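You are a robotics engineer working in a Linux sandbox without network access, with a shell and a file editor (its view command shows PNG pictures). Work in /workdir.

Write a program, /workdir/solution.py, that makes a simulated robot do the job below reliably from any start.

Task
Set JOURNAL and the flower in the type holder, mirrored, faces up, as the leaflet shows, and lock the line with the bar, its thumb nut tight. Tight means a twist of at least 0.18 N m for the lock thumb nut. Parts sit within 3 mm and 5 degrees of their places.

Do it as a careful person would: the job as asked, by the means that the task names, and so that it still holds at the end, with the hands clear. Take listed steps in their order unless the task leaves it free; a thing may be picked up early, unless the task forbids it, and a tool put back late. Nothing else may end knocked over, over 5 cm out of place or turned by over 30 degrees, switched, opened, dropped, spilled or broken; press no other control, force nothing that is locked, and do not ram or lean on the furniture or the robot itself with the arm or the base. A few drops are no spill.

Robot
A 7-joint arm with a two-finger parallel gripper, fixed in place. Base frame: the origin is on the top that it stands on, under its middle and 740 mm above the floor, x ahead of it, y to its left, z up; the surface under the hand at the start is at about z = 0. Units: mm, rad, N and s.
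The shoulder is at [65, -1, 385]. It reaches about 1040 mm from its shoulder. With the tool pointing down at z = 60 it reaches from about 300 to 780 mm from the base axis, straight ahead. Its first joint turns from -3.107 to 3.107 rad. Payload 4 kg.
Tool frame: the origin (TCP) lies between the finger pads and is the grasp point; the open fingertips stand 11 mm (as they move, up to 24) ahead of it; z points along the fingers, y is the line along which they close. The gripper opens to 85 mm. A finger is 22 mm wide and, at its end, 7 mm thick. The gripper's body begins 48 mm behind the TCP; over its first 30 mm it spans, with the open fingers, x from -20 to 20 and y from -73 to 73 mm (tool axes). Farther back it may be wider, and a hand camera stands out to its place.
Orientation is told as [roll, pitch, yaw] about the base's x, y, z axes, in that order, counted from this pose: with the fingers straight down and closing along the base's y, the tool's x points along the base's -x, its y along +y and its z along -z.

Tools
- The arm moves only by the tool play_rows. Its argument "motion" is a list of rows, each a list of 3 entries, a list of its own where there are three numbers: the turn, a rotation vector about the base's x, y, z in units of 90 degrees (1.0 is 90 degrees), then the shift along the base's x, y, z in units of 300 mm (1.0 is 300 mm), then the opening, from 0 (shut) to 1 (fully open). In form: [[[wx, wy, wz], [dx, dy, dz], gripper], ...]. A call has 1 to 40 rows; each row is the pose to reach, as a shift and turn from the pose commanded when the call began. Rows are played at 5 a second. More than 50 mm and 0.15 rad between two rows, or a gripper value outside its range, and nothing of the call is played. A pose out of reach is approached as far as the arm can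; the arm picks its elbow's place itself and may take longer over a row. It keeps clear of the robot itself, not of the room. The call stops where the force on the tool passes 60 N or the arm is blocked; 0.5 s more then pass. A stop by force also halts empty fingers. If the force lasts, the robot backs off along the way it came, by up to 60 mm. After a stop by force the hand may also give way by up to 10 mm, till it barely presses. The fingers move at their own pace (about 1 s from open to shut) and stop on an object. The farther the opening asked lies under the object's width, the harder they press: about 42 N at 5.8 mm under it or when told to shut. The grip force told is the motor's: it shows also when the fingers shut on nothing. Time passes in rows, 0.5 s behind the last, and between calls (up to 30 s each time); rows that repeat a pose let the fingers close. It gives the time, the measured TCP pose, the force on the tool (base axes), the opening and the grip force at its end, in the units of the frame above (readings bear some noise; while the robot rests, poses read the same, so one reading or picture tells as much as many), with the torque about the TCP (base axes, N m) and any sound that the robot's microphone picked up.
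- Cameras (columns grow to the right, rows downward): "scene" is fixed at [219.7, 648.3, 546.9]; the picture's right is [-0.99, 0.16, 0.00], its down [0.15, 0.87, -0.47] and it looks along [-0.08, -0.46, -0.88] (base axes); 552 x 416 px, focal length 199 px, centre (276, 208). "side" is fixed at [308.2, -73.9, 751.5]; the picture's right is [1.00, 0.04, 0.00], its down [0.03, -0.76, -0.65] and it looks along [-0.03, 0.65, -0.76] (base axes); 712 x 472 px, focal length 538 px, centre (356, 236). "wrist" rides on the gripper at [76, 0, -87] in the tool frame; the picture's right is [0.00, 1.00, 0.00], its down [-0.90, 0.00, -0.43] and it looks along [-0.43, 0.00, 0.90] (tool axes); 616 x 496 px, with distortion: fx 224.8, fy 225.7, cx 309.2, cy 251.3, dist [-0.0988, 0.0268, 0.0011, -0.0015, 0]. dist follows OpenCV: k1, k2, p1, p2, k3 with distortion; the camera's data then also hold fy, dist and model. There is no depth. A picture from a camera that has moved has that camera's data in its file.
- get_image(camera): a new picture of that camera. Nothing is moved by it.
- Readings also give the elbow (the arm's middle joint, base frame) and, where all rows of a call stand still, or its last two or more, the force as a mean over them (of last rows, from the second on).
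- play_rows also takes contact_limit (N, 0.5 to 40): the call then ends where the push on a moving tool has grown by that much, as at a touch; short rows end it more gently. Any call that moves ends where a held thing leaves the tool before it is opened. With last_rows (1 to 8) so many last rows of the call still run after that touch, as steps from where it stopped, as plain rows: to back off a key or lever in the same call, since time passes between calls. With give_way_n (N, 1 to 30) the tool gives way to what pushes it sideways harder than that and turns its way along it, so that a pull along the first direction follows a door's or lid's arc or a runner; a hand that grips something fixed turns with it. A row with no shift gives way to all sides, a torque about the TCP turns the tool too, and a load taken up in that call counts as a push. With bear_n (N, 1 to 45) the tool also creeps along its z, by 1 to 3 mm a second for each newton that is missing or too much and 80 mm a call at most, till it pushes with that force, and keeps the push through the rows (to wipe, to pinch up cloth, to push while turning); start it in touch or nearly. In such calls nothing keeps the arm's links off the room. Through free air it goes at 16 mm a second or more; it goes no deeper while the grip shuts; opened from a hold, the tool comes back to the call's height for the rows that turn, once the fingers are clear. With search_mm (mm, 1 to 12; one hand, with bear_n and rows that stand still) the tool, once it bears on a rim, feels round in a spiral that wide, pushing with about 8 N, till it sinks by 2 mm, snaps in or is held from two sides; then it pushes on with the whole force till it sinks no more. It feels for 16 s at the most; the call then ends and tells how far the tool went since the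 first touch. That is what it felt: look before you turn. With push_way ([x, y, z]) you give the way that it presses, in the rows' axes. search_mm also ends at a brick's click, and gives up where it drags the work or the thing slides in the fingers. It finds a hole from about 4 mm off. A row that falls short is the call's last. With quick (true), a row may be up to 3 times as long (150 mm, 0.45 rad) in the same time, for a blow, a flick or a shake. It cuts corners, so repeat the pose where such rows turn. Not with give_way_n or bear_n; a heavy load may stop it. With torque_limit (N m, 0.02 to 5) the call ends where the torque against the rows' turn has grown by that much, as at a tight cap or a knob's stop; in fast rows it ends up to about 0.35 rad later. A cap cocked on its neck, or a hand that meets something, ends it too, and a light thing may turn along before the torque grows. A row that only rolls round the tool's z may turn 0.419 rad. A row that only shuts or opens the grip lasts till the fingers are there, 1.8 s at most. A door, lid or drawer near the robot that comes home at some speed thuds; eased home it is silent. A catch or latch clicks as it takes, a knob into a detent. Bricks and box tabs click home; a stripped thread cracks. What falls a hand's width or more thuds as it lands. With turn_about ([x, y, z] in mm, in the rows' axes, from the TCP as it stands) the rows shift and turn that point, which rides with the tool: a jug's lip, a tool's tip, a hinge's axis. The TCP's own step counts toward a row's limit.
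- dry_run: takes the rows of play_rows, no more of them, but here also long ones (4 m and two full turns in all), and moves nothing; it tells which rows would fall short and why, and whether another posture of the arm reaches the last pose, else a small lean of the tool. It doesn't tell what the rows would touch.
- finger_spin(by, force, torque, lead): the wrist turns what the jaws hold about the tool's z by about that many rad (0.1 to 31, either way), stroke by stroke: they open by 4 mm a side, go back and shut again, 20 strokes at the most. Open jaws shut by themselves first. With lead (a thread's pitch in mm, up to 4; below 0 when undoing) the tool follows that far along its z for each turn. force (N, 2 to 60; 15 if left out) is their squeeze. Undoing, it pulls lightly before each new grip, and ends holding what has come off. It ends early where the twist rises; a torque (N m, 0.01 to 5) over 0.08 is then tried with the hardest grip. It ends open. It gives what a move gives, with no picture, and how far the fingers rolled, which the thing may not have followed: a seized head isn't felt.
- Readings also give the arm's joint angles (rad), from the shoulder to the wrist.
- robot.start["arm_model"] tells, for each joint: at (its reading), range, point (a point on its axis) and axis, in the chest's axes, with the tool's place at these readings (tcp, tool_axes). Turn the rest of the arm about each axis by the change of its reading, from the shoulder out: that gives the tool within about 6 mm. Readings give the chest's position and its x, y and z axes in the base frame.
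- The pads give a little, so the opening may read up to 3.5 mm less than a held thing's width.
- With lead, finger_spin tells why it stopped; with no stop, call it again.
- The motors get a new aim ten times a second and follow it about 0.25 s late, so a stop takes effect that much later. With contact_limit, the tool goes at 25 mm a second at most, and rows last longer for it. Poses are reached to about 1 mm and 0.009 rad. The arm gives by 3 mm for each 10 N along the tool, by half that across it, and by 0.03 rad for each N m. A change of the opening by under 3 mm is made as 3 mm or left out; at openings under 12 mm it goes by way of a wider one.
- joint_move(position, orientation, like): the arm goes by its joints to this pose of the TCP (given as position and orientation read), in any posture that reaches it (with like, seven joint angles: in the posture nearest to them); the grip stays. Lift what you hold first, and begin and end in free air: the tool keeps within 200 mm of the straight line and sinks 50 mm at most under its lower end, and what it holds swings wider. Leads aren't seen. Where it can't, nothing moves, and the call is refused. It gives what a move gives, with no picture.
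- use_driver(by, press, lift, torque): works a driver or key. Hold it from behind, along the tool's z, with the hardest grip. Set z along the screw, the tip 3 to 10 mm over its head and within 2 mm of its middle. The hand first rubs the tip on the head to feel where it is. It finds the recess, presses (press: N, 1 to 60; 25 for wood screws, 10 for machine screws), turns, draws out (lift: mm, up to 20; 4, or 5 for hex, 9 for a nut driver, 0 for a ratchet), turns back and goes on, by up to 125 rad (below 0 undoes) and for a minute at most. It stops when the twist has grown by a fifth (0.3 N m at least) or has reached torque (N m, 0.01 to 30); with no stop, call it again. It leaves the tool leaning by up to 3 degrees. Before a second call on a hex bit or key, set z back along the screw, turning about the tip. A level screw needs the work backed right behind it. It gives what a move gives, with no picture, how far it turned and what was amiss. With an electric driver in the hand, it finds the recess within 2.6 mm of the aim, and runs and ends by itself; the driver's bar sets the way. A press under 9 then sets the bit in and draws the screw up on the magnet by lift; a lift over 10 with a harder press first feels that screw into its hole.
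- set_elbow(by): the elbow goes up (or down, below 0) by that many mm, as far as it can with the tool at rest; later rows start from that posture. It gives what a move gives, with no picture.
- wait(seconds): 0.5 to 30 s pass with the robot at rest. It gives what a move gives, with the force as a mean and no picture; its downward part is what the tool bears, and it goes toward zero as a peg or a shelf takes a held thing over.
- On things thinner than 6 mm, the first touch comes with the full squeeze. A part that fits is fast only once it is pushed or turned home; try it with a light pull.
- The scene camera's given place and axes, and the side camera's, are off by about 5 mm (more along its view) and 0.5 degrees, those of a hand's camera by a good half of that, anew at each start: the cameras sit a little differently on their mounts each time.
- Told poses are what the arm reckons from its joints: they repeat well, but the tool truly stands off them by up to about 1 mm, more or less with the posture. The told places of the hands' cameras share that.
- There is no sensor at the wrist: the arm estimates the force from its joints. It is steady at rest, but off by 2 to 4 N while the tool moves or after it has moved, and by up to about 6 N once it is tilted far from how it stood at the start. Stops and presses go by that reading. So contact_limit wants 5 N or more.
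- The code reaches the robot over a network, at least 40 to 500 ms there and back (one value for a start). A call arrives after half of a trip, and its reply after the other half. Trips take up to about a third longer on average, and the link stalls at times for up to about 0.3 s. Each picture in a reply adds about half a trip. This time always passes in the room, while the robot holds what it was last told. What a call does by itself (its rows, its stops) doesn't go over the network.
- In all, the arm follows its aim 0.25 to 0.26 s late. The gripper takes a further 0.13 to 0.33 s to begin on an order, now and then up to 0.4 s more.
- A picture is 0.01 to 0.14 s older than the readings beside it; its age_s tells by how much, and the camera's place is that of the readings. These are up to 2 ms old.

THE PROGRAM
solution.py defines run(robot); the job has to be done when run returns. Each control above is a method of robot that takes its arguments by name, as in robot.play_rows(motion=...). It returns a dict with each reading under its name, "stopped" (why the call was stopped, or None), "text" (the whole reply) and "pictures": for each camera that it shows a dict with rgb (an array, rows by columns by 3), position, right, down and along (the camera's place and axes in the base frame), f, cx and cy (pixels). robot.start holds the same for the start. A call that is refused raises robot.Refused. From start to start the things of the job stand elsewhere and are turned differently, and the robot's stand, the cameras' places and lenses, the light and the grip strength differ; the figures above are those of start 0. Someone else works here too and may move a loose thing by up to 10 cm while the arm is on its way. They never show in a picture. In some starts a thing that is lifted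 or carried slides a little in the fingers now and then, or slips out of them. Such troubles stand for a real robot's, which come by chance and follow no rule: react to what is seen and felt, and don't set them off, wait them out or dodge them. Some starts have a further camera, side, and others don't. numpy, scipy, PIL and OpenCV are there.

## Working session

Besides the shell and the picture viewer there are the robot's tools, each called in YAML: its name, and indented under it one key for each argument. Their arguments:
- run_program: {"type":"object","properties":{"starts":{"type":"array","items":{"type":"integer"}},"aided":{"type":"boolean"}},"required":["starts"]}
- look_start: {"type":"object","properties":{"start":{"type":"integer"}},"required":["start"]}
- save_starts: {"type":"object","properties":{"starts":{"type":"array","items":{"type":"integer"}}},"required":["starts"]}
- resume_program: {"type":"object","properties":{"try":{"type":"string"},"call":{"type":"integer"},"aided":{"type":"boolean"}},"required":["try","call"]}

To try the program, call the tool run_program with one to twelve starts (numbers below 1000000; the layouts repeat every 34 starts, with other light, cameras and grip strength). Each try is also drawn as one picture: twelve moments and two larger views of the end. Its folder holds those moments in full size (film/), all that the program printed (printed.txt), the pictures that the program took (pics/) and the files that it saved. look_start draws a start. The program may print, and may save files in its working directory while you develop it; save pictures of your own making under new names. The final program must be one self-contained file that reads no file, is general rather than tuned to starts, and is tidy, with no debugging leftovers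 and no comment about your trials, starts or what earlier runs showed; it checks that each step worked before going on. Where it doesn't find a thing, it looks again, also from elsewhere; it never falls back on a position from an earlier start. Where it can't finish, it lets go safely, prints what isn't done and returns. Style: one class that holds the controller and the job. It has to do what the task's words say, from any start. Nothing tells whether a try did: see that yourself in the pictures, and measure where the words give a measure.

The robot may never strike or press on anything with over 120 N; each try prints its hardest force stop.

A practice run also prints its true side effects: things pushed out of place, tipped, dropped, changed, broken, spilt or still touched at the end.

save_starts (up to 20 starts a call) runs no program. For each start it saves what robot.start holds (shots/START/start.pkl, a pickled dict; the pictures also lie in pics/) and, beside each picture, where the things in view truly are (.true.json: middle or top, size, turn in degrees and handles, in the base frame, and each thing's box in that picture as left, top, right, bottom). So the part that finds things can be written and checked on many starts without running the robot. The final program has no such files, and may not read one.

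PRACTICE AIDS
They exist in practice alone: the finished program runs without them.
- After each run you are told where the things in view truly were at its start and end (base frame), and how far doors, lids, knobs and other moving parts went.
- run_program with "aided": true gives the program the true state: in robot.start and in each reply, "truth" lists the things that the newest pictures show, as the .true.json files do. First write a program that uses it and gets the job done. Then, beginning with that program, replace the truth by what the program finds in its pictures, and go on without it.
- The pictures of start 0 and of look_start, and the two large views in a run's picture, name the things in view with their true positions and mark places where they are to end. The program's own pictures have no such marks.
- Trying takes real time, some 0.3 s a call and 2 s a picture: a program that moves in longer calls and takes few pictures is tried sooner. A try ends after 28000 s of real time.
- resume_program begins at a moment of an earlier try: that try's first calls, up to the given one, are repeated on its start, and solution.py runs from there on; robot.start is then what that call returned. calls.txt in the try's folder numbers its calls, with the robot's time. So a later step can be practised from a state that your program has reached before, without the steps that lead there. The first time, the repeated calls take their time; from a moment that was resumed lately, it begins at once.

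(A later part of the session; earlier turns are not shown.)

run_program:
  starts: [68,70,71,73,77,78,79,82,84,96,99,101]
  aided: true

```text
start 68: the program ran to its end; ended at 34 s after 25 calls; force stops 0; side effects: none; picture: runs/013_start68/film.png
truly, at the start (base frame, mm): letter j type middle [385.0, 717.0, 17.0], turned 30.0 degrees; letter o type middle [369.0, 653.0, 17.0], turned 30.0 degrees; letter u type middle [353.0, 588.0, 17.0], turned 30.0 degrees; letter r type middle [409.0, 676.0, 17.0], turned 30.0 degrees; letter n type middle [329.0, 630.0, 17.0], turned 30.0 degrees; letter a type middle [265.0, 649.0, 17.0], turned 30.0 degrees; letter l type middle [289.0, 607.0, 17.0], turned 30.0 degrees; flower type middle [393.0, 611.0, 17.0], turned 30.0 degrees; lock bar middle [142.0, 234.0, 5.0], turned 85.0 degrees; lock thumb nut middle [75.0, 278.0, 6.0], turned 124.0 degrees; leaflet middle [-15.0, 686.0, 133.0], turned 53.0 degrees; letter t type middle [313.0, 565.0, 17.0], turned 30.0 degrees; letter d type middle [305.0, 672.0, 17.0], turned 30.0 degrees; type case middle [349.0, 641.0, 6.0], turned 30.0 degrees; letter e type middle [345.0, 695.0, 17.0], turned 30.0 degrees
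truly, at the end (base frame, mm): letter j type middle [385.0, 717.0, 17.0], turned 30.0 degrees; letter o type middle [369.0, 653.0, 17.0], turned 30.0 degrees; letter u type middle [353.0, 588.0, 17.0], turned 30.0 degrees; letter r type middle [409.0, 676.0, 17.0], turned 30.0 degrees; letter n type middle [329.0, 630.0, 17.0], turned 30.0 degrees; letter a type middle [265.0, 649.0, 17.0], turned 30.0 degrees; letter l type middle [289.0, 607.0, 17.0], turned 30.0 degrees; flower type middle [393.0, 611.0, 17.0], turned 30.0 degrees; lock bar middle [142.0, 234.0, 5.0], turned 85.0 degrees; lock thumb nut middle [75.0, 278.0, 6.0], turned 124.0 degrees; letter t type middle [313.0, 565.0, 17.0], turned 30.0 degrees; foil proof board middle [-315.0, 372.0, 2.0], turned 51.0 degrees; leaflet middle [-15.0, 686.0, 133.0], turned 53.0 degrees

start 70: the program ran to its end; ended at 37 s after 25 calls; force stops 0; side effects: none; picture: runs/013_start70/film.png
truly, at the start (base frame, mm): letter j type middle [767.0, 202.0, 17.0], turned -15.0 degrees; letter o type middle [710.0, 168.0, 17.0], turned -15.0 degrees; letter u type middle [653.0, 133.0, 17.0], turned -15.0 degrees; letter r type middle [755.0, 156.0, 17.0], turned -15.0 degrees; letter n type middle [666.0, 180.0, 17.0], turned -15.0 degrees; letter a type middle [634.0, 238.0, 17.0], turned -15.0 degrees; letter l type middle [621.0, 192.0, 17.0], turned -15.0 degrees; flower type middle [698.0, 122.0, 17.0], turned -15.0 degrees; lock bar middle [225.0, 294.0, 5.0], turned -67.0 degrees; lock thumb nut middle [253.0, 37.0, 6.0], turned 86.0 degrees; leaflet middle [499.0, 485.0, 133.0], turned 10.0 degrees; foil proof board middle [40.0, 486.0, 2.0], turned 6.0 degrees
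truly, at the end (base frame, mm): letter j type middle [767.0, 202.0, 17.0], turned -15.0 degrees; letter o type middle [710.0, 168.0, 17.0], turned -15.0 degrees; letter u type middle [653.0, 133.0, 17.0], turned -15.0 degrees; letter r type middle [755.0, 156.0, 17.0], turned -15.0 degrees; letter n type middle [666.0, 180.0, 17.0], turned -15.0 degrees; letter a type middle [634.0, 238.0, 17.0], turned -15.0 degrees; letter l type middle [621.0, 192.0, 17.0], turned -15.0 degrees; flower type middle [698.0, 122.0, 17.0], turned -15.0 degrees; lock bar middle [225.0, 294.0, 5.0], turned -67.0 degrees; lock thumb nut middle [253.0, 37.0, 6.0], turned 86.0 degrees; letter t type middle [609.0, 145.0, 17.0], turned -15.0 degrees

start 71: the program ran to its end; ended at 36 s after 25 calls; force stops 0; side effects: none; picture: runs/013_start71/film.png
truly, at the start (base frame, mm): letter j type middle [816.0, 293.0, 17.0], turned -7.0 degrees; letter o type middle [764.0, 251.0, 17.0], turned -7.0 degrees; letter u type middle [712.0, 209.0, 17.0], turned -7.0 degrees; letter r type middle [810.0, 245.0, 17.0], turned -7.0 degrees; letter n type middle [718.0, 257.0, 17.0], turned -7.0 degrees; letter a type middle [679.0, 311.0, 17.0], turned -7.0 degrees; letter l type middle [673.0, 263.0, 17.0], turned -7.0 degrees; flower type middle [758.0, 204.0, 17.0], turned -7.0 degrees; lock bar middle [460.0, 86.0, 5.0], turned 35.0 degrees; lock thumb nut middle [519.0, 321.0, 6.0], turned -157.0 degrees; foil proof board middle [140.0, 486.0, 2.0], turned 6.0 degrees; leaflet middle [466.0, 537.0, 133.0], turned 3.0 degrees
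truly, at the end (base frame, mm): letter j type middle [816.0, 293.0, 17.0], turned -7.0 degrees; letter o type middle [764.0, 251.0, 17.0], turned -7.0 degrees; letter u type middle [712.0, 209.0, 17.0], turned -7.0 degrees; letter r type middle [810.0, 245.0, 17.0], turned -7.0 degrees; letter n type middle [718.0, 257.0, 17.0], turned -7.0 degrees; letter a type middle [679.0, 311.0, 17.0], turned -7.0 degrees; letter l type middle [673.0, 263.0, 17.0], turned -7.0 degrees; flower type middle [758.0, 204.0, 17.0], turned -7.0 degrees; lock bar middle [460.0, 86.0, 5.0], turned 35.0 degrees; lock thumb nut middle [519.0, 321.0, 6.0], turned -157.0 degrees; letter t type middle [667.0, 215.0, 17.0], turned -7.0 degrees; leaflet middle [466.0, 537.0, 133.0], turned 3.0 degrees; letter d type middle [724.0, 305.0, 17.0], turned -7.0 degrees; type case middle [741.0, 254.0, 6.0], turned -7.0 degrees; letter e type middle [770.0, 299.0, 17.0], turned -7.0 degrees; foil proof board middle [140.0, 486.0, 2.0], turned 6.0 degrees

start 73: the program ran to its end; ended at 35 s after 25 calls; force stops 0; side effects: none; picture: runs/013_start73/film.png
truly, at the start (base frame, mm): letter j type middle [853.0, 189.0, 17.0], turned -29.0 degrees; letter o type middle [789.0, 169.0, 17.0], turned -29.0 degrees; letter u type middle [726.0, 149.0, 17.0], turned -29.0 degrees; letter r type middle [830.0, 147.0, 17.0], turned -29.0 degrees; letter n type middle [749.0, 191.0, 17.0], turned -29.0 degrees; letter a type middle [732.0, 256.0, 17.0], turned -29.0 degrees; letter l type middle [709.0, 214.0, 17.0], turned -29.0 degrees; flower type middle [766.0, 127.0, 17.0], turned -29.0 degrees; lock bar middle [239.0, 218.0, 5.0], turned -116.0 degrees; lock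 thumb nut middle [426.0, 274.0, 6.0], turned -16.0 degrees; letter t type middle [686.0, 172.0, 17.0], turned -29.0 degrees; type case middle [769.0, 180.0, 6.0], turned -29.0 degrees; letter d type middle [772.0, 233.0, 17.0], turned -29.0 degrees; letter e type middle [813.0, 211.0, 17.0], turned -29.0 degrees
truly, at the end (base frame, mm): letter j type middle [853.0, 189.0, 17.0], turned -29.0 degrees; letter o type middle [789.0, 169.0, 17.0], turned -29.0 degrees; letter u type middle [726.0, 149.0, 17.0], turned -29.0 degrees; letter r type middle [830.0, 147.0, 17.0], turned -29.0 degrees; letter n type middle [749.0, 191.0, 17.0], turned -29.0 degrees; letter a type middle [732.0, 256.0, 17.0], turned -29.0 degrees; letter l type middle [709.0, 214.0, 17.0], turned -29.0 degrees; flower type middle [766.0, 127.0, 17.0], turned -29.0 degrees; lock bar middle [239.0, 218.0, 5.0], turned -116.0 degrees; lock thumb nut middle [426.0, 274.0, 6.0], turned -16.0 degrees; leaflet middle [541.0, 475.0, 133.0], turned -14.0 degrees; letter t type middle [686.0, 172.0, 17.0], turned -29.0 degrees; foil proof board middle [140.0, 436.0, 2.0], turned 6.0 degrees; letter d type middle [772.0, 233.0, 17.0], turned -29.0 degrees; type case middle [769.0, 180.0, 6.0], turned -29.0 degrees; letter e type middle [813.0, 211.0, 17.0], turned -29.0 degrees

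start 77: the program ran to its end; ended at 36 s after 25 calls; force stops 0; side effects: none; picture: runs/013_start77/film.png
truly, at the start (base frame, mm): letter j type middle [699.0, 342.0, 17.0], turned 34.0 degrees; letter o type middle [687.0, 276.0, 17.0], turned 34.0 degrees; letter u type middle [675.0, 211.0, 17.0], turned 34.0 degrees; letter r type middle [725.0, 302.0, 17.0], turned 34.0 degrees; letter n type middle [648.0, 251.0, 17.0], turned 34.0 degrees; letter a type middle [584.0, 266.0, 17.0], turned 34.0 degrees; letter l type middle [610.0, 226.0, 17.0], turned 34.0 degrees; flower type middle [713.0, 236.0, 17.0], turned 34.0 degrees; lock bar middle [408.0, 336.0, 5.0], turned 9.0 degrees; lock thumb nut middle [371.0, 112.0, 6.0], turned 67.0 degrees; letter t type middle [637.0, 186.0, 17.0], turned 34.0 degrees; letter d type middle [622.0, 291.0, 17.0], turned 34.0 degrees; type case middle [668.0, 264.0, 6.0], turned 34.0 degrees; letter e type middle [660.0, 316.0, 17.0], turned 34.0 degrees
truly, at the end (base frame, mm): letter j type middle [699.0, 342.0, 17.0], turned 34.0 degrees; letter o type middle [687.0, 276.0, 17.0], turned 34.0 degrees; letter u type middle [675.0, 211.0, 17.0], turned 34.0 degrees; letter r type middle [725.0, 302.0, 17.0], turned 34.0 degrees; letter n type middle [648.0, 251.0, 17.0], turned 34.0 degrees; letter a type middle [584.0, 266.0, 17.0], turned 34.0 degrees; letter l type middle [610.0, 226.0, 17.0], turned 34.0 degrees; flower type middle [713.0, 236.0, 17.0], turned 34.0 degrees; lock bar middle [408.0, 336.0, 5.0], turned 9.0 degrees; lock thumb nut middle [371.0, 112.0, 6.0], turned 67.0 degrees; letter t type middle [637.0, 186.0, 17.0], turned 34.0 degrees; letter d type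 middle [622.0, 291.0, 17.0], turned 34.0 degrees; type case middle [668.0, 264.0, 6.0], turned 34.0 degrees; letter e type middle [660.0, 316.0, 17.0], turned 34.0 degrees; leaflet middle [378.0, 538.0, 133.0], turned 5.0 degrees

start 78: the program ran to its end; ended at 43 s after 25 calls; force stops 0; side effects: none; picture: runs/013_start78/film.png
truly, at the start (base frame, mm): letter j type middle [681.0, 207.0, 17.0], turned 32.0 degrees; letter o type middle [668.0, 142.0, 17.0], turned 32.0 degrees; letter u type middle [654.0, 77.0, 17.0], turned 32.0 degrees; letter r type middle [707.0, 167.0, 17.0], turned 32.0 degrees; letter n type middle [629.0, 118.0, 17.0], turned 32.0 degrees; letter a type middle [564.0, 134.0, 17.0], turned 32.0 degrees; letter l type middle [590.0, 93.0, 17.0], turned 32.0 degrees; flower type middle [693.0, 102.0, 17.0], turned 32.0 degrees; lock bar middle [224.0, 305.0, 5.0], turned -141.0 degrees; lock thumb nut middle [530.0, 346.0, 6.0], turned -4.0 degrees; letter t type middle [615.0, 53.0, 17.0], turned 32.0 degrees; letter d type middle [603.0, 158.0, 17.0], turned 32.0 degrees; type case middle [648.0, 130.0, 6.0], turned 32.0 degrees; letter e type middle [642.0, 183.0, 17.0], turned 32.0 degrees
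truly, at the end (base frame, mm): letter j type middle [681.0, 207.0, 17.0], turned 32.0 degrees; letter o type middle [668.0, 142.0, 17.0], turned 32.0 degrees; letter u type middle [654.0, 77.0, 17.0], turned 32.0 degrees; letter r type middle [707.0, 167.0, 17.0], turned 32.0 degrees; letter n type middle [629.0, 118.0, 17.0], turned 32.0 degrees; letter a type middle [564.0, 134.0, 17.0], turned 32.0 degrees; letter l type middle [590.0, 93.0, 17.0], turned 32.0 degrees; flower type middle [693.0, 102.0, 17.0], turned 32.0 degrees; lock bar middle [224.0, 305.0, 5.0], turned -141.0 degrees; lock thumb nut middle [530.0, 346.0, 6.0], turned -4.0 degrees; letter d type middle [603.0, 158.0, 17.0], turned 32.0 degrees; leaflet middle [528.0, 558.0, 133.0], turned -12.0 degrees; letter e type middle [642.0, 183.0, 17.0], turned 32.0 degrees; type case middle [648.0, 130.0, 6.0], turned 32.0 degrees; letter t type middle [615.0, 53.0, 17.0], turned 32.0 degrees

start 79: the program ran to its end; ended at 37 s after 25 calls; force stops 0; side effects: none; picture: runs/013_start79/film.png
truly, at the start (base frame, mm): letter j type middle [509.0, 593.0, 17.0], turned 40.0 degrees; letter o type middle [504.0, 527.0, 17.0], turned 40.0 degrees; letter u type middle [499.0, 460.0, 17.0], turned 40.0 degrees; letter r type middle [539.0, 556.0, 17.0], turned 40.0 degrees; letter n type middle [469.0, 497.0, 17.0], turned 40.0 degrees; letter a type middle [402.0, 505.0, 17.0], turned 40.0 degrees; letter l type middle [433.0, 468.0, 17.0], turned 40.0 degrees; flower type middle [535.0, 490.0, 17.0], turned 40.0 degrees; lock bar middle [359.0, 340.0, 5.0], turned -81.0 degrees; lock thumb nut middle [244.0, 204.0, 6.0], turned -63.0 degrees; letter t type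 middle [464.0, 431.0, 17.0], turned 40.0 degrees
truly, at the end (base frame, mm): letter j type middle [509.0, 593.0, 17.0], turned 40.0 degrees; letter o type middle [504.0, 527.0, 17.0], turned 40.0 degrees; letter u type middle [499.0, 460.0, 17.0], turned 40.0 degrees; letter r type middle [539.0, 556.0, 17.0], turned 40.0 degrees; letter n type middle [469.0, 497.0, 17.0], turned 40.0 degrees; letter a type middle [402.0, 505.0, 17.0], turned 40.0 degrees; letter l type middle [433.0, 468.0, 17.0], turned 40.0 degrees; flower type middle [535.0, 490.0, 17.0], turned 40.0 degrees; lock bar middle [359.0, 340.0, 5.0], turned -81.0 degrees; lock thumb nut middle [244.0, 204.0, 6.0], turned -63.0 degrees; leaflet middle [102.0, 517.0, 133.0], turned 34.0 degrees; letter t type middle [464.0, 431.0, 17.0], turned 40.0 degrees; foil proof board middle [-139.0, 266.0, 2.0], turned 51.0 degrees; letter d type middle [438.0, 534.0, 17.0], turned 40.0 degrees; type case middle [486.0, 512.0, 6.0], turned 40.0 degrees

start 82: the program ran to its end; ended at 44 s after 25 calls; force stops 0; side effects: none; picture: runs/013_start82/film.png
truly, at the start (base frame, mm): letter j type middle [417.0, -104.0, 17.0], turned -126.0 degrees; letter o type middle [406.0, -38.0, 17.0], turned -126.0 degrees; letter u type middle [394.0, 27.0, 17.0], turned -126.0 degrees; letter r type middle [378.0, -75.0, 17.0], turned -126.0 degrees; letter n type middle [433.0, -1.0, 17.0], turned -126.0 degrees; letter a type middle [499.0, 8.0, 17.0], turned -126.0 degrees; letter l type middle [460.0, 36.0, 17.0], turned -126.0 degrees; flower type middle [367.0, -10.0, 17.0], turned -126.0 degrees; lock bar middle [580.0, 442.0, 5.0], turned 62.0 degrees; lock thumb nut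 middle [504.0, 255.0, 6.0], turned -47.0 degrees; letter t type middle [421.0, 64.0, 17.0], turned -126.0 degrees; type case middle [419.0, -20.0, 6.0], turned -126.0 degrees; letter d type middle [471.0, -30.0, 17.0], turned -126.0 degrees; letter e type middle [444.0, -67.0, 17.0], turned -126.0 degrees
truly, at the end (base frame, mm): letter j type middle [417.0, -104.0, 17.0], turned -126.0 degrees; letter o type middle [406.0, -38.0, 17.0], turned -126.0 degrees; letter u type middle [394.0, 27.0, 17.0], turned -126.0 degrees; letter r type middle [378.0, -75.0, 17.0], turned -126.0 degrees; letter n type middle [433.0, -1.0, 17.0], turned -126.0 degrees; letter a type middle [499.0, 8.0, 17.0], turned -126.0 degrees; letter l type middle [460.0, 36.0, 17.0], turned -126.0 degrees; flower type middle [367.0, -10.0, 17.0], turned -126.0 degrees; lock bar middle [580.0, 442.0, 5.0], turned 62.0 degrees; lock thumb nut middle [504.0, 255.0, 6.0], turned -47.0 degrees; letter t type middle [421.0, 64.0, 17.0], turned -126.0 degrees; letter d type middle [471.0, -30.0, 17.0], turned -126.0 degrees; type case middle [419.0, -20.0, 6.0], turned -126.0 degrees; letter e type middle [444.0, -67.0, 17.0], turned -126.0 degrees; leaflet middle [821.0, -5.0, 133.0], turned -128.0 degrees

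start 84: the program ran to its end; ended at 40 s after 25 calls; force stops 0; side effects: none; picture: runs/013_start84/film.png
truly, at the start (base frame, mm): letter j type middle [759.0, -101.0, 17.0], turned 24.0 degrees; letter o type middle [737.0, -164.0, 17.0], turned 24.0 degrees; letter u type middle [714.0, -226.0, 17.0], turned 24.0 degrees; letter r type middle [779.0, -145.0, 17.0], turned 24.0 degrees; letter n type middle [694.0, -182.0, 17.0], turned 24.0 degrees; letter a type middle [633.0, -157.0, 17.0], turned 24.0 degrees; letter l type middle [652.0, -201.0, 17.0], turned 24.0 degrees; flower type middle [756.0, -208.0, 17.0], turned 24.0 degrees; lock bar middle [532.0, -135.0, 5.0], turned 48.0 degrees; lock thumb nut middle [260.0, -91.0, 6.0], turned -42.0 degrees
truly, at the end (base frame, mm): letter j type middle [759.0, -101.0, 17.0], turned 24.0 degrees; letter o type middle [737.0, -164.0, 17.0], turned 24.0 degrees; letter u type middle [714.0, -226.0, 17.0], turned 24.0 degrees; letter r type middle [779.0, -145.0, 17.0], turned 24.0 degrees; letter n type middle [694.0, -182.0, 17.0], turned 24.0 degrees; letter a type middle [633.0, -157.0, 17.0], turned 24.0 degrees; letter l type middle [652.0, -201.0, 17.0], turned 24.0 degrees; flower type middle [756.0, -208.0, 17.0], turned 24.0 degrees; lock bar middle [532.0, -135.0, 5.0], turned 48.0 degrees; lock thumb nut middle [260.0, -91.0, 6.0], turned -42.0 degrees; foil proof board middle [190.0, 186.0, 2.0], turned 6.0 degrees; letter d type middle [675.0, -138.0, 17.0], turned 24.0 degrees

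start 96: the program ran to its end; ended at 35 s after 25 calls; force stops 0; side effects: none; picture: runs/013_start96/film.png
truly, at the start (base frame, mm): letter j type middle [765.0, 368.0, 17.0], turned -1.0 degrees; letter o type middle [718.0, 321.0, 17.0], turned -1.0 degrees; letter u type middle [671.0, 274.0, 17.0], turned -1.0 degrees; letter r type middle [764.0, 320.0, 17.0], turned -1.0 degrees; letter n type middle [672.0, 322.0, 17.0], turned -1.0 degrees; letter a type middle [627.0, 370.0, 17.0], turned -1.0 degrees; letter l type middle [626.0, 322.0, 17.0], turned -1.0 degrees; flower type middle [717.0, 273.0, 17.0], turned -1.0 degrees; lock bar middle [446.0, 381.0, 5.0], turned -39.0 degrees; lock thumb nut middle [160.0, 99.0, 6.0], turned -90.0 degrees; leaflet middle [433.0, 553.0, 133.0], turned -5.0 degrees; foil proof board middle [90.0, 486.0, 2.0], turned 6.0 degrees
truly, at the end (base frame, mm): letter j type middle [765.0, 368.0, 17.0], turned -1.0 degrees; letter o type middle [718.0, 321.0, 17.0], turned -1.0 degrees; letter u type middle [671.0, 274.0, 17.0], turned -1.0 degrees; letter r type middle [764.0, 320.0, 17.0], turned -1.0 degrees; letter n type middle [672.0, 322.0, 17.0], turned -1.0 degrees; letter a type middle [627.0, 370.0, 17.0], turned -1.0 degrees; letter l type middle [626.0, 322.0, 17.0], turned -1.0 degrees; flower type middle [717.0, 273.0, 17.0], turned -1.0 degrees; lock bar middle [446.0, 381.0, 5.0], turned -39.0 degrees; lock thumb nut middle [160.0, 99.0, 6.0], turned -90.0 degrees; foil proof board middle [90.0, 486.0, 2.0], turned 6.0 degrees

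start 99: the program ran to its end; ended at 39 s after 27 calls; force stops 0; side effects: none; picture: runs/013_start99/film.png
truly, at the start (base frame, mm): letter j type middle [684.0, 262.0, 17.0], turned 6.0 degrees; letter o type middle [643.0, 210.0, 17.0], turned 6.0 degrees; letter u type middle [602.0, 157.0, 17.0], turned 6.0 degrees; letter r type middle [689.0, 214.0, 17.0], turned 6.0 degrees; letter n type middle [598.0, 205.0, 17.0], turned 6.0 degrees; letter a type middle [547.0, 248.0, 17.0], turned 6.0 degrees; letter l type middle [552.0, 200.0, 17.0], turned 6.0 degrees; flower type middle [648.0, 162.0, 17.0], turned 6.0 degrees; lock bar middle [240.0, 256.0, 5.0], turned -67.0 degrees; lock thumb nut middle [189.0, 143.0, 6.0], turned 103.0 degrees; letter t type middle [557.0, 153.0, 17.0], turned 6.0 degrees; type case middle [620.0, 207.0, 6.0], turned 6.0 degrees; letter d type middle [593.0, 253.0, 17.0], turned 6.0 degrees; letter e type middle [639.0, 257.0, 17.0], turned 6.0 degrees
truly, at the end (base frame, mm): letter j type middle [684.0, 262.0, 17.0], turned 6.0 degrees; letter o type middle [643.0, 210.0, 17.0], turned 6.0 degrees; letter u type middle [602.0, 157.0, 17.0], turned 6.0 degrees; letter r type middle [689.0, 214.0, 17.0], turned 6.0 degrees; letter n type middle [598.0, 205.0, 17.0], turned 6.0 degrees; letter a type middle [547.0, 248.0, 17.0], turned 6.0 degrees; letter l type middle [552.0, 200.0, 17.0], turned 6.0 degrees; flower type middle [648.0, 162.0, 17.0], turned 6.0 degrees; lock bar middle [240.0, 256.0, 5.0], turned -67.0 degrees; lock thumb nut middle [189.0, 143.0, 6.0], turned 103.0 degrees; foil proof board middle [-10.0, 386.0, 2.0], turned 6.0 degrees; leaflet middle [362.0, 480.0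, 133.0], turned 5.0 degrees; letter t type middle [557.0, 153.0, 17.0], turned 6.0 degrees; letter d type middle [593.0, 253.0, 17.0], turned 6.0 degrees

start 101: the program ran to its end; ended at 37 s after 25 calls; force stops 0; side effects: none; picture: runs/013_start101/film.png
truly, at the start (base frame, mm): letter j type middle [304.0, -750.0, 17.0], turned -94.0 degrees; letter o type middle [259.0, -701.0, 17.0], turned -94.0 degrees; letter u type middle [214.0, -653.0, 17.0], turned -94.0 degrees; letter r type middle [256.0, -747.0, 17.0], turned -94.0 degrees; letter n type middle [262.0, -656.0, 17.0], turned -94.0 degrees; letter a type middle [312.0, -613.0, 17.0], turned -94.0 degrees; letter l type middle [265.0, -610.0, 17.0], turned -94.0 degrees; flower type middle [211.0, -698.0, 17.0], turned -94.0 degrees; lock bar middle [157.0, -212.0, 5.0], turned 139.0 degrees; lock thumb nut middle [394.0, -344.0, 6.0], turned 78.0 degrees; leaflet middle [568.0, -505.0, 133.0], turned -91.0 degrees; letter t type middle [217.0, -607.0, 17.0], turned -94.0 degrees
truly, at the end (base frame, mm): letter j type middle [304.0, -750.0, 17.0], turned -94.0 degrees; letter o type middle [259.0, -701.0, 17.0], turned -94.0 degrees; letter u type middle [214.0, -653.0, 17.0], turned -94.0 degrees; letter r type middle [256.0, -747.0, 17.0], turned -94.0 degrees; letter n type middle [262.0, -656.0, 17.0], turned -94.0 degrees; letter a type middle [312.0, -613.0, 17.0], turned -94.0 degrees; letter l type middle [265.0, -610.0, 17.0], turned -94.0 degrees; flower type middle [211.0, -698.0, 17.0], turned -94.0 degrees; lock bar middle [157.0, -212.0, 5.0], turned 139.0 degrees; lock thumb nut middle [394.0, -344.0, 6.0], turned 78.0 degrees; leaflet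 middle [568.0, -505.0, 133.0], turned -91.0 degrees; foil proof board middle [486.0, -40.0, 2.0], turned -84.0 degrees; letter t type middle [217.0, -607.0, 17.0], turned -94.0 degrees; letter d type middle [310.0, -659.0, 17.0], turned -94.0 degrees; type case middle [260.0, -678.0, 6.0], turned -94.0 degrees; letter e type middle [307.0, -704.0, 17.0], turned -94.0 degrees
```

```bash
cd /workdir; grep "FIT\|stopped\|reach\|leant" runs/013*/log.txt | cut -c10-220
```

```text
start101/log.txt:FIT (257.1 -399.0 0.0 | -90.0 t0.0) -> (256.0 -395.4 0.1 | -89.7 t0.0) mount [ 0.92 -0.06  5.88] [-0.69 -2.12 -1.29] agree 0.95 cpu 0.6
start68/log.txt:FIT (98.3 461.2 0.0 | 45.5 t0.0) -> (98.6 460.4 -0.0 | 45.3 t0.0) mount [ 0.47  0.98 -0.78] [ 2.82 -1.1  -0.34] agree 0.96 cpu 0.7
start70/log.txt:FIT (394.6 256.7 0.0 | 0.5 t0.0) -> (394.3 256.0 -0.0 | 0.2 t0.0) mount [ 1.21  0.56 -1.95] [-0.94 -2.6  -1.72] agree 0.89 cpu 0.7
start71/log.txt:FIT (498.0 259.9 0.0 | -0.5 t0.0) -> (494.2 256.0 -0.0 | -0.5 t0.0) mount [ 1.11  3.49 -0.24] [-3.97  3.11  0.59] agree 0.85 cpu 0.6
start73/log.txt:FIT (495.1 203.8 0.0 | 0.5 t0.0) -> (495.2 207.8 0.0 | 0.6 t0.0) mount [-3.62 -3.91  0.83] [-5.55 -1.38 -1.88] agree 0.90 cpu 0.7
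start77/log.txt:FIT (396.8 258.0 0.0 | 0.0 t0.0) -> (394.7 255.7 -0.0 | 0.1 t0.0) mount [ 1.62  0.98 -1.3 ] [-2.2   0.33  0.  ] agree 0.93 cpu 0.6
start78/log.txt:FIT (444.5 256.7 0.0 | 0.0 t0.0) -> (444.7 256.8 -0.0 | 0.0 t0.0) mount [-0.63 -0.43 -0.65] [-0.46 -0.6  -2.17] agree 0.91 cpu 0.7
start79/log.txt:FIT (276.5 358.1 0.0 | 45.5 t0.0) -> (275.7 355.4 0.0 | 45.4 t0.0) mount [0.12 1.59 2.25] [ 2.05  0.3  -0.18] agree 0.91 cpu 0.7
start82/log.txt:FIT (573.9 212.2 0.0 | -135.0 t0.0) -> (573.0 211.7 -0.0 | -135.1 t0.0) mount [-0.28  2.46 -3.97] [ 0.33  0.44 -0.99] agree 0.95 cpu 0.6
start84/log.txt:FIT (539.7 -43.0 0.0 | 0.0 t0.0) -> (545.2 -44.1 0.0 | 0.1 t0.0) mount [ 0.24 -4.86  0.72] [ 3.67 -0.54 -1.08] agree 0.96 cpu 0.7
start96/log.txt:FIT (444.6 258.0 0.0 | 0.0 t0.0) -> (445.1 256.3 0.0 | 0.2 t0.0) mount [-1.33 -2.04  0.81] [-0.54  5.16  0.8 ] agree 0.91 cpu 0.6
start99/log.txt:FIT (345.6 155.5 0.0 | 0.0 t0.0) -> (345.1 155.8 -0.0 | -0.1 t0.0) mount [-2.32  1.25 -2.47] [-0.16  2.23 -0.22] agree 0.96 cpu 0.6
```

```bash
cd /workdir && ls && cat core.py
```

```text
core.py
crop.py
data.py
debug.py
dv.py
exp.py
fitmodel.py
geo.py
lib0.py
mk.sh
mont.py
pics
runs
shots
show.py
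solution.py
start0
t1.py
t2.py
t3.py
t4.py
t5.py
t6.py
t7.py
t8.py
v
vis.py
"""Sets JOURNAL and the flower in the type holder and locks the line with the bar and its thumb nut."""
from types import SimpleNamespace as Record

import cv2
import numpy as np
from scipy.ndimage import map_coordinates
from scipy.optimize import least_squares
from scipy.spatial.transform import Rotation

# ---------------------------------------------------------------- poses (4 x 4, mm)


def wrap(angle):
    return (angle + np.pi) % (2 * np.pi) - np.pi


def pose(at=(0, 0, 0), turn=(0, 0, 0)):
    result = np.eye(4)
    result[:3, :3], result[:3, 3] = Rotation.from_rotvec(turn).as_matrix(), at
    return result


def shift(x=0.0, y=0.0, z=0.0):
    return pose((x, y, z))


def upright(at, yaw):
    return pose(at, (0, 0, yaw))


def hand(at, yaw, lean=0.0):
    """The tool, fingers down, its camera on the side yaw, the fingers leaning toward that side."""
    return upright(at, yaw) @ pose(turn=(0, -lean, 0)) @ pose(turn=(np.pi, 0, 0))


def apply(frame, points):
    return np.asarray(points, float) @ frame[:3, :3].T + frame[:3, 3]


def turn_of(frame):
    return Rotation.from_matrix(frame[:3, :3]).as_rotvec()


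def yaw_of(frame):
    return np.arctan2(frame[1, 0], frame[0, 0])


def blend(a, b, share):
    result = pose(turn=share * turn_of(b @ inv(a))) @ a
    result[:3, 3] = a[:3, 3] + share * (b - a)[:3, 3]
    return result


inv = np.linalg.inv
SHOULDER = np.array([60.0, 0.0, 385.0])
WRIST_BEHIND_TCP = 309.5


def bearing(point):
    return np.arctan2(point[1] - SHOULDER[1], point[0] - SHOULDER[0])


def wrist_twist(tool):
    """About the angle of the last joint with the elbow up."""
    return wrap(yaw_of(tool) - bearing(apply(tool, (0, 0, -WRIST_BEHIND_TCP))))


def stretch(tool):
    return np.linalg.norm(apply(tool, (0, 0, -WRIST_BEHIND_TCP)) - SHOULDER)


# ---------------------------------------------------------------- the things, in their own frames


def box(x, y, z):
    return np.array([[a, b, c] for a in x for b in y for c in z], float)


def ring(radius, z, x=0.0, y=0.0, count=24):
    t = np.arange(count) * 2 * np.pi / count
    return np.c_[x + radius * np.cos(t), y + radius * np.sin(t), np.full(count, z)]


# Pictures are compared in tints: log red/green, log green/blue and a little log brightness, against the table's.
TINT = np.array([[1, -1, 0], [0, 1, -1], [0, 0.15, 0]], np.float32).T
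WOOD, STEEL, LABEL, NAVY = (0.22, 0.08, -0.17), (-0.06, -0.15, -0.07), (0.02, 0, -0.02), (-0.22, -0.42, -0.17)

# The holder's x runs from the stud to the closed end; the label lies on its -y side.
HOLDER = Record(half=(128, 44), level=28, blobs=[
    (box((-119.5, 119.5), (-34.6, 34.6), (0, 28)), WOOD), (box((26, 100.3), (-31.2, -18.9), (28,)), LABEL),
    (box((-94.2, -30.3), (-15, 15), (28, 43)), STEEL), (box((-30.3, 103.2), (-15, 15), (28, 50)), STEEL)])

# ---------------------------------------------------------------- pictures


def project(view, points, camera=None):
    q = apply(inv(view.camera if camera is None else camera), points)
    depth = np.maximum(q[..., 2], 0.42 * np.linalg.norm(q, axis=-1))
    x, y = q[..., 0] / depth, q[..., 1] / depth
    k1, k2, p1, p2, k3 = view.dist
    r = x * x + y * y
    gain = 1 + r * (k1 + r * (k2 + r * k3))
    bent = [x * gain + 2 * p1 * x * y + p2 * (r + 2 * x * x), y * gain + p1 * (r + 2 * y * y) + 2 * p2 * x * y]
    return np.stack(bent, -1) * view.focal + view.centre


def clear_of_hand(pixels):
    u, v = pixels[..., 0], pixels[..., 1]
    return (u > 2) & (u < 613) & (v > 3) & (v < 272 + 0.4 * np.maximum(abs(u - 309) - 90, 0))


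def flatten(view, image, plane, half, step):
    """Resamples an image onto the x-y plane of a frame; also tells which cells the camera sees."""
    x, y = np.meshgrid(*(np.arange(-round(h / step), round(h / step) + 1) * step for h in half))
    pixels = project(view, apply(plane, np.stack([x, y, 0 * x], -1))).astype(np.float32)
    return cv2.remap(image, pixels, None, cv2.INTER_CUBIC, borderMode=cv2.BORDER_REPLICATE), clear_of_hand(pixels)


def render(shape, eye, step):
    """How a shape, seen from the point eye, should look in the plane at its level."""
    size = np.round(np.array(shape.half) / step).astype(int)
    pattern = np.zeros((3 * (2 * size[1] + 1), 3 * (2 * size[0] + 1), 3), np.float32)
    for points, colour in shape.blobs:
        flat = eye[:2] + (points[:, :2] - eye[:2]) * ((shape.level - eye[2]) / (points[:, 2:] - eye[2]))
        corners = np.round(16 * (3 * (flat / step + size) + 1)).astype(np.int32)
        cv2.fillConvexPoly(pattern, cv2.convexHull(corners), colour, shift=4)
    return cv2.GaussianBlur(pattern, (0, 0), 2.5)[1::3, 1::3].copy()


def match(view, shape, near, reach, step, turns, count=1):
    """The best poses of a shape within reach of the pose near, turned about its z by one of the turns."""
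    pixel = np.linalg.norm((view.camera - near)[:3, 3]) / view.focal[0]
    image = cv2.GaussianBlur(view.tint, (0, 0), max(0.3, 0.4 * step / pixel))
    found = []
    for turn in turns:
        frame = near @ pose(turn=(0, 0, turn))
        pattern = render(shape, (inv(frame) @ view.camera)[:3, 3], step)
        flat, seen = flatten(view, image, frame @ shift(z=shape.level), np.array(shape.half) + reach, step)
        score = cv2.matchTemplate(flat, pattern, cv2.TM_CCOEFF_NORMED)
        h, w = pattern.shape[0] // 2, pattern.shape[1] // 2
        score[cv2.blur(seen.astype(np.float32), pattern.shape[1::-1])[h:-h, w:-w] < 0.9] = -1
        for _ in range(count):
            r, c = np.unravel_index(score.argmax(), score.shape)
            found.append(Record(score=score[r, c], pose=frame @ shift((c - score.shape[1] // 2) * step, (r - score.shape[0] // 2) * step)))
            cv2.circle(score, (int(c), int(r)), min(h, w) * 2, -1, -1)
    best = []
    for f in sorted(found, key=lambda f: -f.score):
        if len(best) < count and all(np.linalg.norm((f.pose - b.pose)[:3, 3]) > 2 * min(shape.half) for b in best):
            best.append(f)
    return best


def degrees(first, last, step):
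    return np.radians(np.arange(first, last + step / 2, step))


def spot_holder(view):
    below = shift(*view.camera[:2, 3])
    turns = np.r_[degrees(-8, 8, 2), degrees(172, 188, 2)]
    found = [match(view, HOLDER, f.pose, 40, 2.5, turns)[0] for f in match(view, HOLDER, below, 500, 7, degrees(0, 175, 7.5), 3)]
    return max(found, key=lambda f: f.score * (250 < np.linalg.norm(f.pose[:2, 3]) < 800))


def holder_edges():
    """Points, outward normals and the sign of the change in brightness: the top's outline, the label, the screws."""
    points, normals, signs = [], [], []
    for (x0, x1), (y0, y1), z, sign in (((-119.55, 119.55), (-34.6, 34.6), 27.5, 1), ((26, 100.3), (-31.2, -18.9), 28.1, -1)):
        corners = np.array([[x0, y0, z], [x1, y0, z], [x1, y1, z], [x0, y1, z]])
        for a, b in zip(corners, np.roll(corners, -1, 0)):
            length = np.linalg.norm(b - a)
            count = int(1.3 * np.sqrt(length))
            points.append(a + np.outer(np.linspace(3, length - 3, count), (b - a) / length))
            normals.append(np.tile(np.cross(b - a, (0, 0, 1)) / length, (count, 1)))
            signs += [sign] * count
    for x, y, z in box((-107.05, 107.05), (-25, 25), (29.2,)):
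        points.append(ring(3.76, z, x, y, 12))
        normals.append(ring(1, 0, count=12))
        signs += [0] * 12
    return np.vstack(points), np.vstack(normals), np.array(signs)


def find_edges(view, camera, points, normals, signs, reach):
    """For each point the strongest edge within reach pixels along its normal: pixel, direction, whether there is one."""
    pixels = project(view, points, camera)
    along = project(view, points + 0.1 * np.cross(normals, (0, 0, 1)), camera) - pixels
    across = along[:, ::-1] * [1, -1] / np.linalg.norm(along, axis=1, keepdims=True)
    across *= np.sign(((project(view, points + normals, camera) - pixels) * across).sum(1, keepdims=True))
    steps = np.arange(-reach - 0.5, reach + 0.51, 0.25)
    u, v = np.moveaxis(pixels[:, None] + steps[:, None] * across[:, None], -1, 0)
    image = cv2.GaussianBlur(view.rgb.astype(np.float32), (0, 0), 0.5)
    profile = np.stack([map_coordinates(image[..., k], [v, u], order=3) for k in range(3)], -1)
    change, steps = profile[:, 4:] - profile[:, :-4], steps[2:-2]
    slope = np.linalg.norm(change, axis=-1) * (change[..., 1] * signs[:, None] >= 0)
    peaks = slope[:, 1:-1] * (slope[:, 1:-1] >= slope[:, :-2]) * (slope[:, 1:-1] > slope[:, 2:])
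    best = (peaks * np.exp(-(steps[1:-1] / reach) ** 2)).argmax(1)
    a, b, c = (slope[np.arange(len(points)), best + k] for k in range(3))
    offset = steps[best + 1] + 0.125 * (a - c) / np.minimum(a - 2 * b + c, -1e-6)
    return pixels + offset[:, None] * across, across, clear_of_hand(pixels) & (peaks.max(1) > 12)


def fit_holder(views, holder):
    """Fits the holder's pose and the error of the camera's mount to the holder's edges in views from above."""
    points, normals, signs = holder_edges()
    spread = np.r_[20, 20, 0.5, 0.1, [5] * 3, [0.008] * 3, ([0.4] * 3 + [0.001] * 3) * len(views)]

    def unpack(x):
        x = x * spread
        mount = pose(x[4:7], x[7:10])
        return holder @ upright(x[:3], x[3]), mount, [v.told @ mount @ pose(e[:3], e[3:]) for v, e in zip(views, x[10:].reshape(-1, 6))]

    def misses(x):
        frame, _, cameras = unpack(x)
        return np.concatenate([((project(v, apply(frame, points[ok]), camera) - pixels[ok]) * across[ok]).sum(1)
                               for v, camera, (pixels, across, ok) in zip(views, cameras, edges)])

    def residuals(x):
        r = misses(x) / (0.15 * reach)
        return np.r_[np.sign(r) * np.sqrt(2 * np.log1p(r * r / 2)), x]

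    x = np.zeros(len(spread))
    for reach in (18, 9, 4, 2.5, 1.5):
        frame, _, cameras = unpack(x)
        edges = [find_edges(v, camera, apply(frame, points), normals @ frame[:3, :3].T, signs, reach) for v, camera in zip(views, cameras)]
        for _, _, ok in edges:
            ok &= (signs > 0) | (reach < 5)
        x = least_squares(residuals, x, max_nfev=10).x
    frame, mount, _ = unpack(x)
    return frame, mount, (abs(misses(x)) < 0.6).sum() / (len(views) * len(points))


class Failure(Exception):
    pass


class Typesetter:
    def __init__(self, robot):
        self.robot = robot
        self.reading = robot.start
        self.tool = self.measured()
        self.grip = 1.0
        self.mount_error = np.eye(4)
        self.mount = np.eye(4)
        self.pictures = 0
        self.holder = None

    # ------------------------------------------------------------ moving and looking

    def measured(self):
        turn = Rotation.from_euler("xyz", self.reading["orientation"]).as_rotvec()
        return pose(self.reading["position"], turn) @ pose(turn=(0, np.pi, 0))

    def rows(self, poses, grip):
        return [[list(turn_of(p @ inv(self.tool)) / (np.pi / 2)), list((p - self.tool)[:3, 3] / 300), grip] for p in poses]

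    def path(self, goals, step):
        """Poses from the tool through the goals; the hand turns the way that keeps the last joint off its ends."""
        poses, start = [], self.tool
        for goal in goals:
            swing = wrist_twist(goal) - wrist_twist(start)
            spin = swing + wrap(yaw_of(goal) - yaw_of(start) - swing)
            unspun = goal.copy()
            unspun[:3, :3] = (upright((0, 0, 0), -spin) @ goal)[:3, :3]
            angle = np.hypot(spin, np.linalg.norm(turn_of(unspun @ inv(start))))
            count = int(max(np.linalg.norm((goal - start)[:3, 3]) / step, angle / 0.135)) + 1
            for share in np.arange(1, count + 1) / count:
                p = blend(start, unspun, share)
                p[:3, :3] = (upright((0, 0, 0), share * spin) @ p)[:3, :3]
                poses.append(p)
            start = goal
        return poses

    def move(self, *goals, step=45, grip=None, **options):
        """Moves through the goals and tells whether the tool got there."""
        self.grip = self.grip if grip is None else grip
        poses = self.path(goals, step) + [goals[-1]]
        while poses:
            part, poses = poses[:40], poses[40:]
            self.reading = self.robot.play_rows(motion=self.rows(part, self.grip), **options)
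            if self.reading["stopped"] or "out of reach" in self.reading["text"]:
                self.tool = self.measured()
                return False
            self.tool = part[-1]
        self.tool = blend(self.tool, self.measured(), 0.25)
        return True

    def travel(self, *goals, **options):
        """A move through free air; where the elbow meets the robot's own stand, it is swung aside."""
        for _ in range(3):
            if self.move(*goals, **options):
                return True
            if "robot's body" not in self.reading["text"]:
                break
            self.reading = self.robot.set_elbow(by=-30)
            self.tool = self.measured()
            goals = goals[int(np.argmin([np.linalg.norm((g - self.tool)[:3, 3]) for g in goals])):]
        return False

    def look(self):
        picture = self.robot.get_image(camera="wrist")["pictures"]["wrist"]
        axes = Rotation.from_matrix(np.array([picture[k] for k in ("right", "down", "along")]).T)
        told = pose(picture["position"], axes.as_rotvec())
        self.pictures += 1
        self.mount = blend(self.mount, inv(self.measured()) @ told, 1 / self.pictures)
        return Record(rgb=picture["rgb"], tint=np.log(picture["rgb"].astype(np.float32) + 12) @ TINT, told=told,
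                      camera=told @ self.mount_error, tool=told @ inv(self.mount), dist=picture["dist"],
                      focal=np.array([picture["f"], picture["fy"]]), centre=np.array([picture["cx"], picture["cy"]]))

    def over(self, point, height, yaw=None, ahead=76):
        """A pose at that height with the point in front of the fingers, leaning as far as the arm's reach needs."""
        yaw = bearing(point) if yaw is None else yaw
        for lean in sorted(np.arange(-0.7, 0.71, 0.05), key=abs):
            tool = hand(point, yaw, lean) @ shift(-ahead, 0, -height)
            if 275 < stretch(tool) < 715:
                return tool
        return hand(point, yaw) @ shift(-ahead, 0, -height)

    # ------------------------------------------------------------ the holder

    def locate_holder(self):
        """Looks round from close to the base, clear of the walls, then measures the holder and the camera's mount."""
        side = bearing(self.tool[:3, 3])
        joint = self.reading["joint angles"][6]
        self.travel(upright(self.tool[:3, 3], -np.sign(joint)) @ pose(turn=turn_of(self.tool)))
        for swing, yaw in ((0, 0), (0, 0.9), (0, -0.9), (-0.5, -0.9), (0.5, 0.9), (-1.0, -0.9), (1.0, 0.9)):
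            at = apply(upright(SHOULDER * [1, 1, 0], side + swing), (340, 0, 320))
            self.travel(hand(at, side + swing + yaw, 0.2))
            found = spot_holder(self.look())
            if found.score > 0.72 and self.measure_holder(found.pose):
                return
        raise Failure("the type holder was not found")

    def measure_holder(self, holder):
        yaw = yaw_of(holder)
        yaw += np.pi * (abs(wrap(yaw - bearing(holder[:3, 3]))) > 1.7)
        twist = wrap(yaw - bearing(holder[:3, 3]))
        self.travel(hand(holder[:3, 3], yaw) @ shift(-50, 0, -300))
        self.overview = self.look()
        found = spot_holder(self.overview)
        if found.score < 0.75 or np.linalg.norm((found.pose - holder)[:3, 3]) > 40:
            return False
        holder, views = match(self.overview, HOLDER, found.pose, 6, 1.2, degrees(-2, 2, 0.5))[0].pose, []
        for turn, back, height in ((0, 55, 190), (1.5, 76, 140), (1.5, 76, 110), (-1.5, 76, 110)):
            turn = np.clip(turn, -2.2 - twist, 2.2 - twist)
            self.travel(hand(apply(holder, (0, -8, 0)), yaw + turn) @ shift(-back, 0, -height))
            views.append(self.look())
        holder, mount_error, agreement = fit_holder(views, holder)
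        if agreement < 0.7:
            return False
        self.holder, self.mount_error, self.work_yaw = holder, mount_error, yaw
        return True
```

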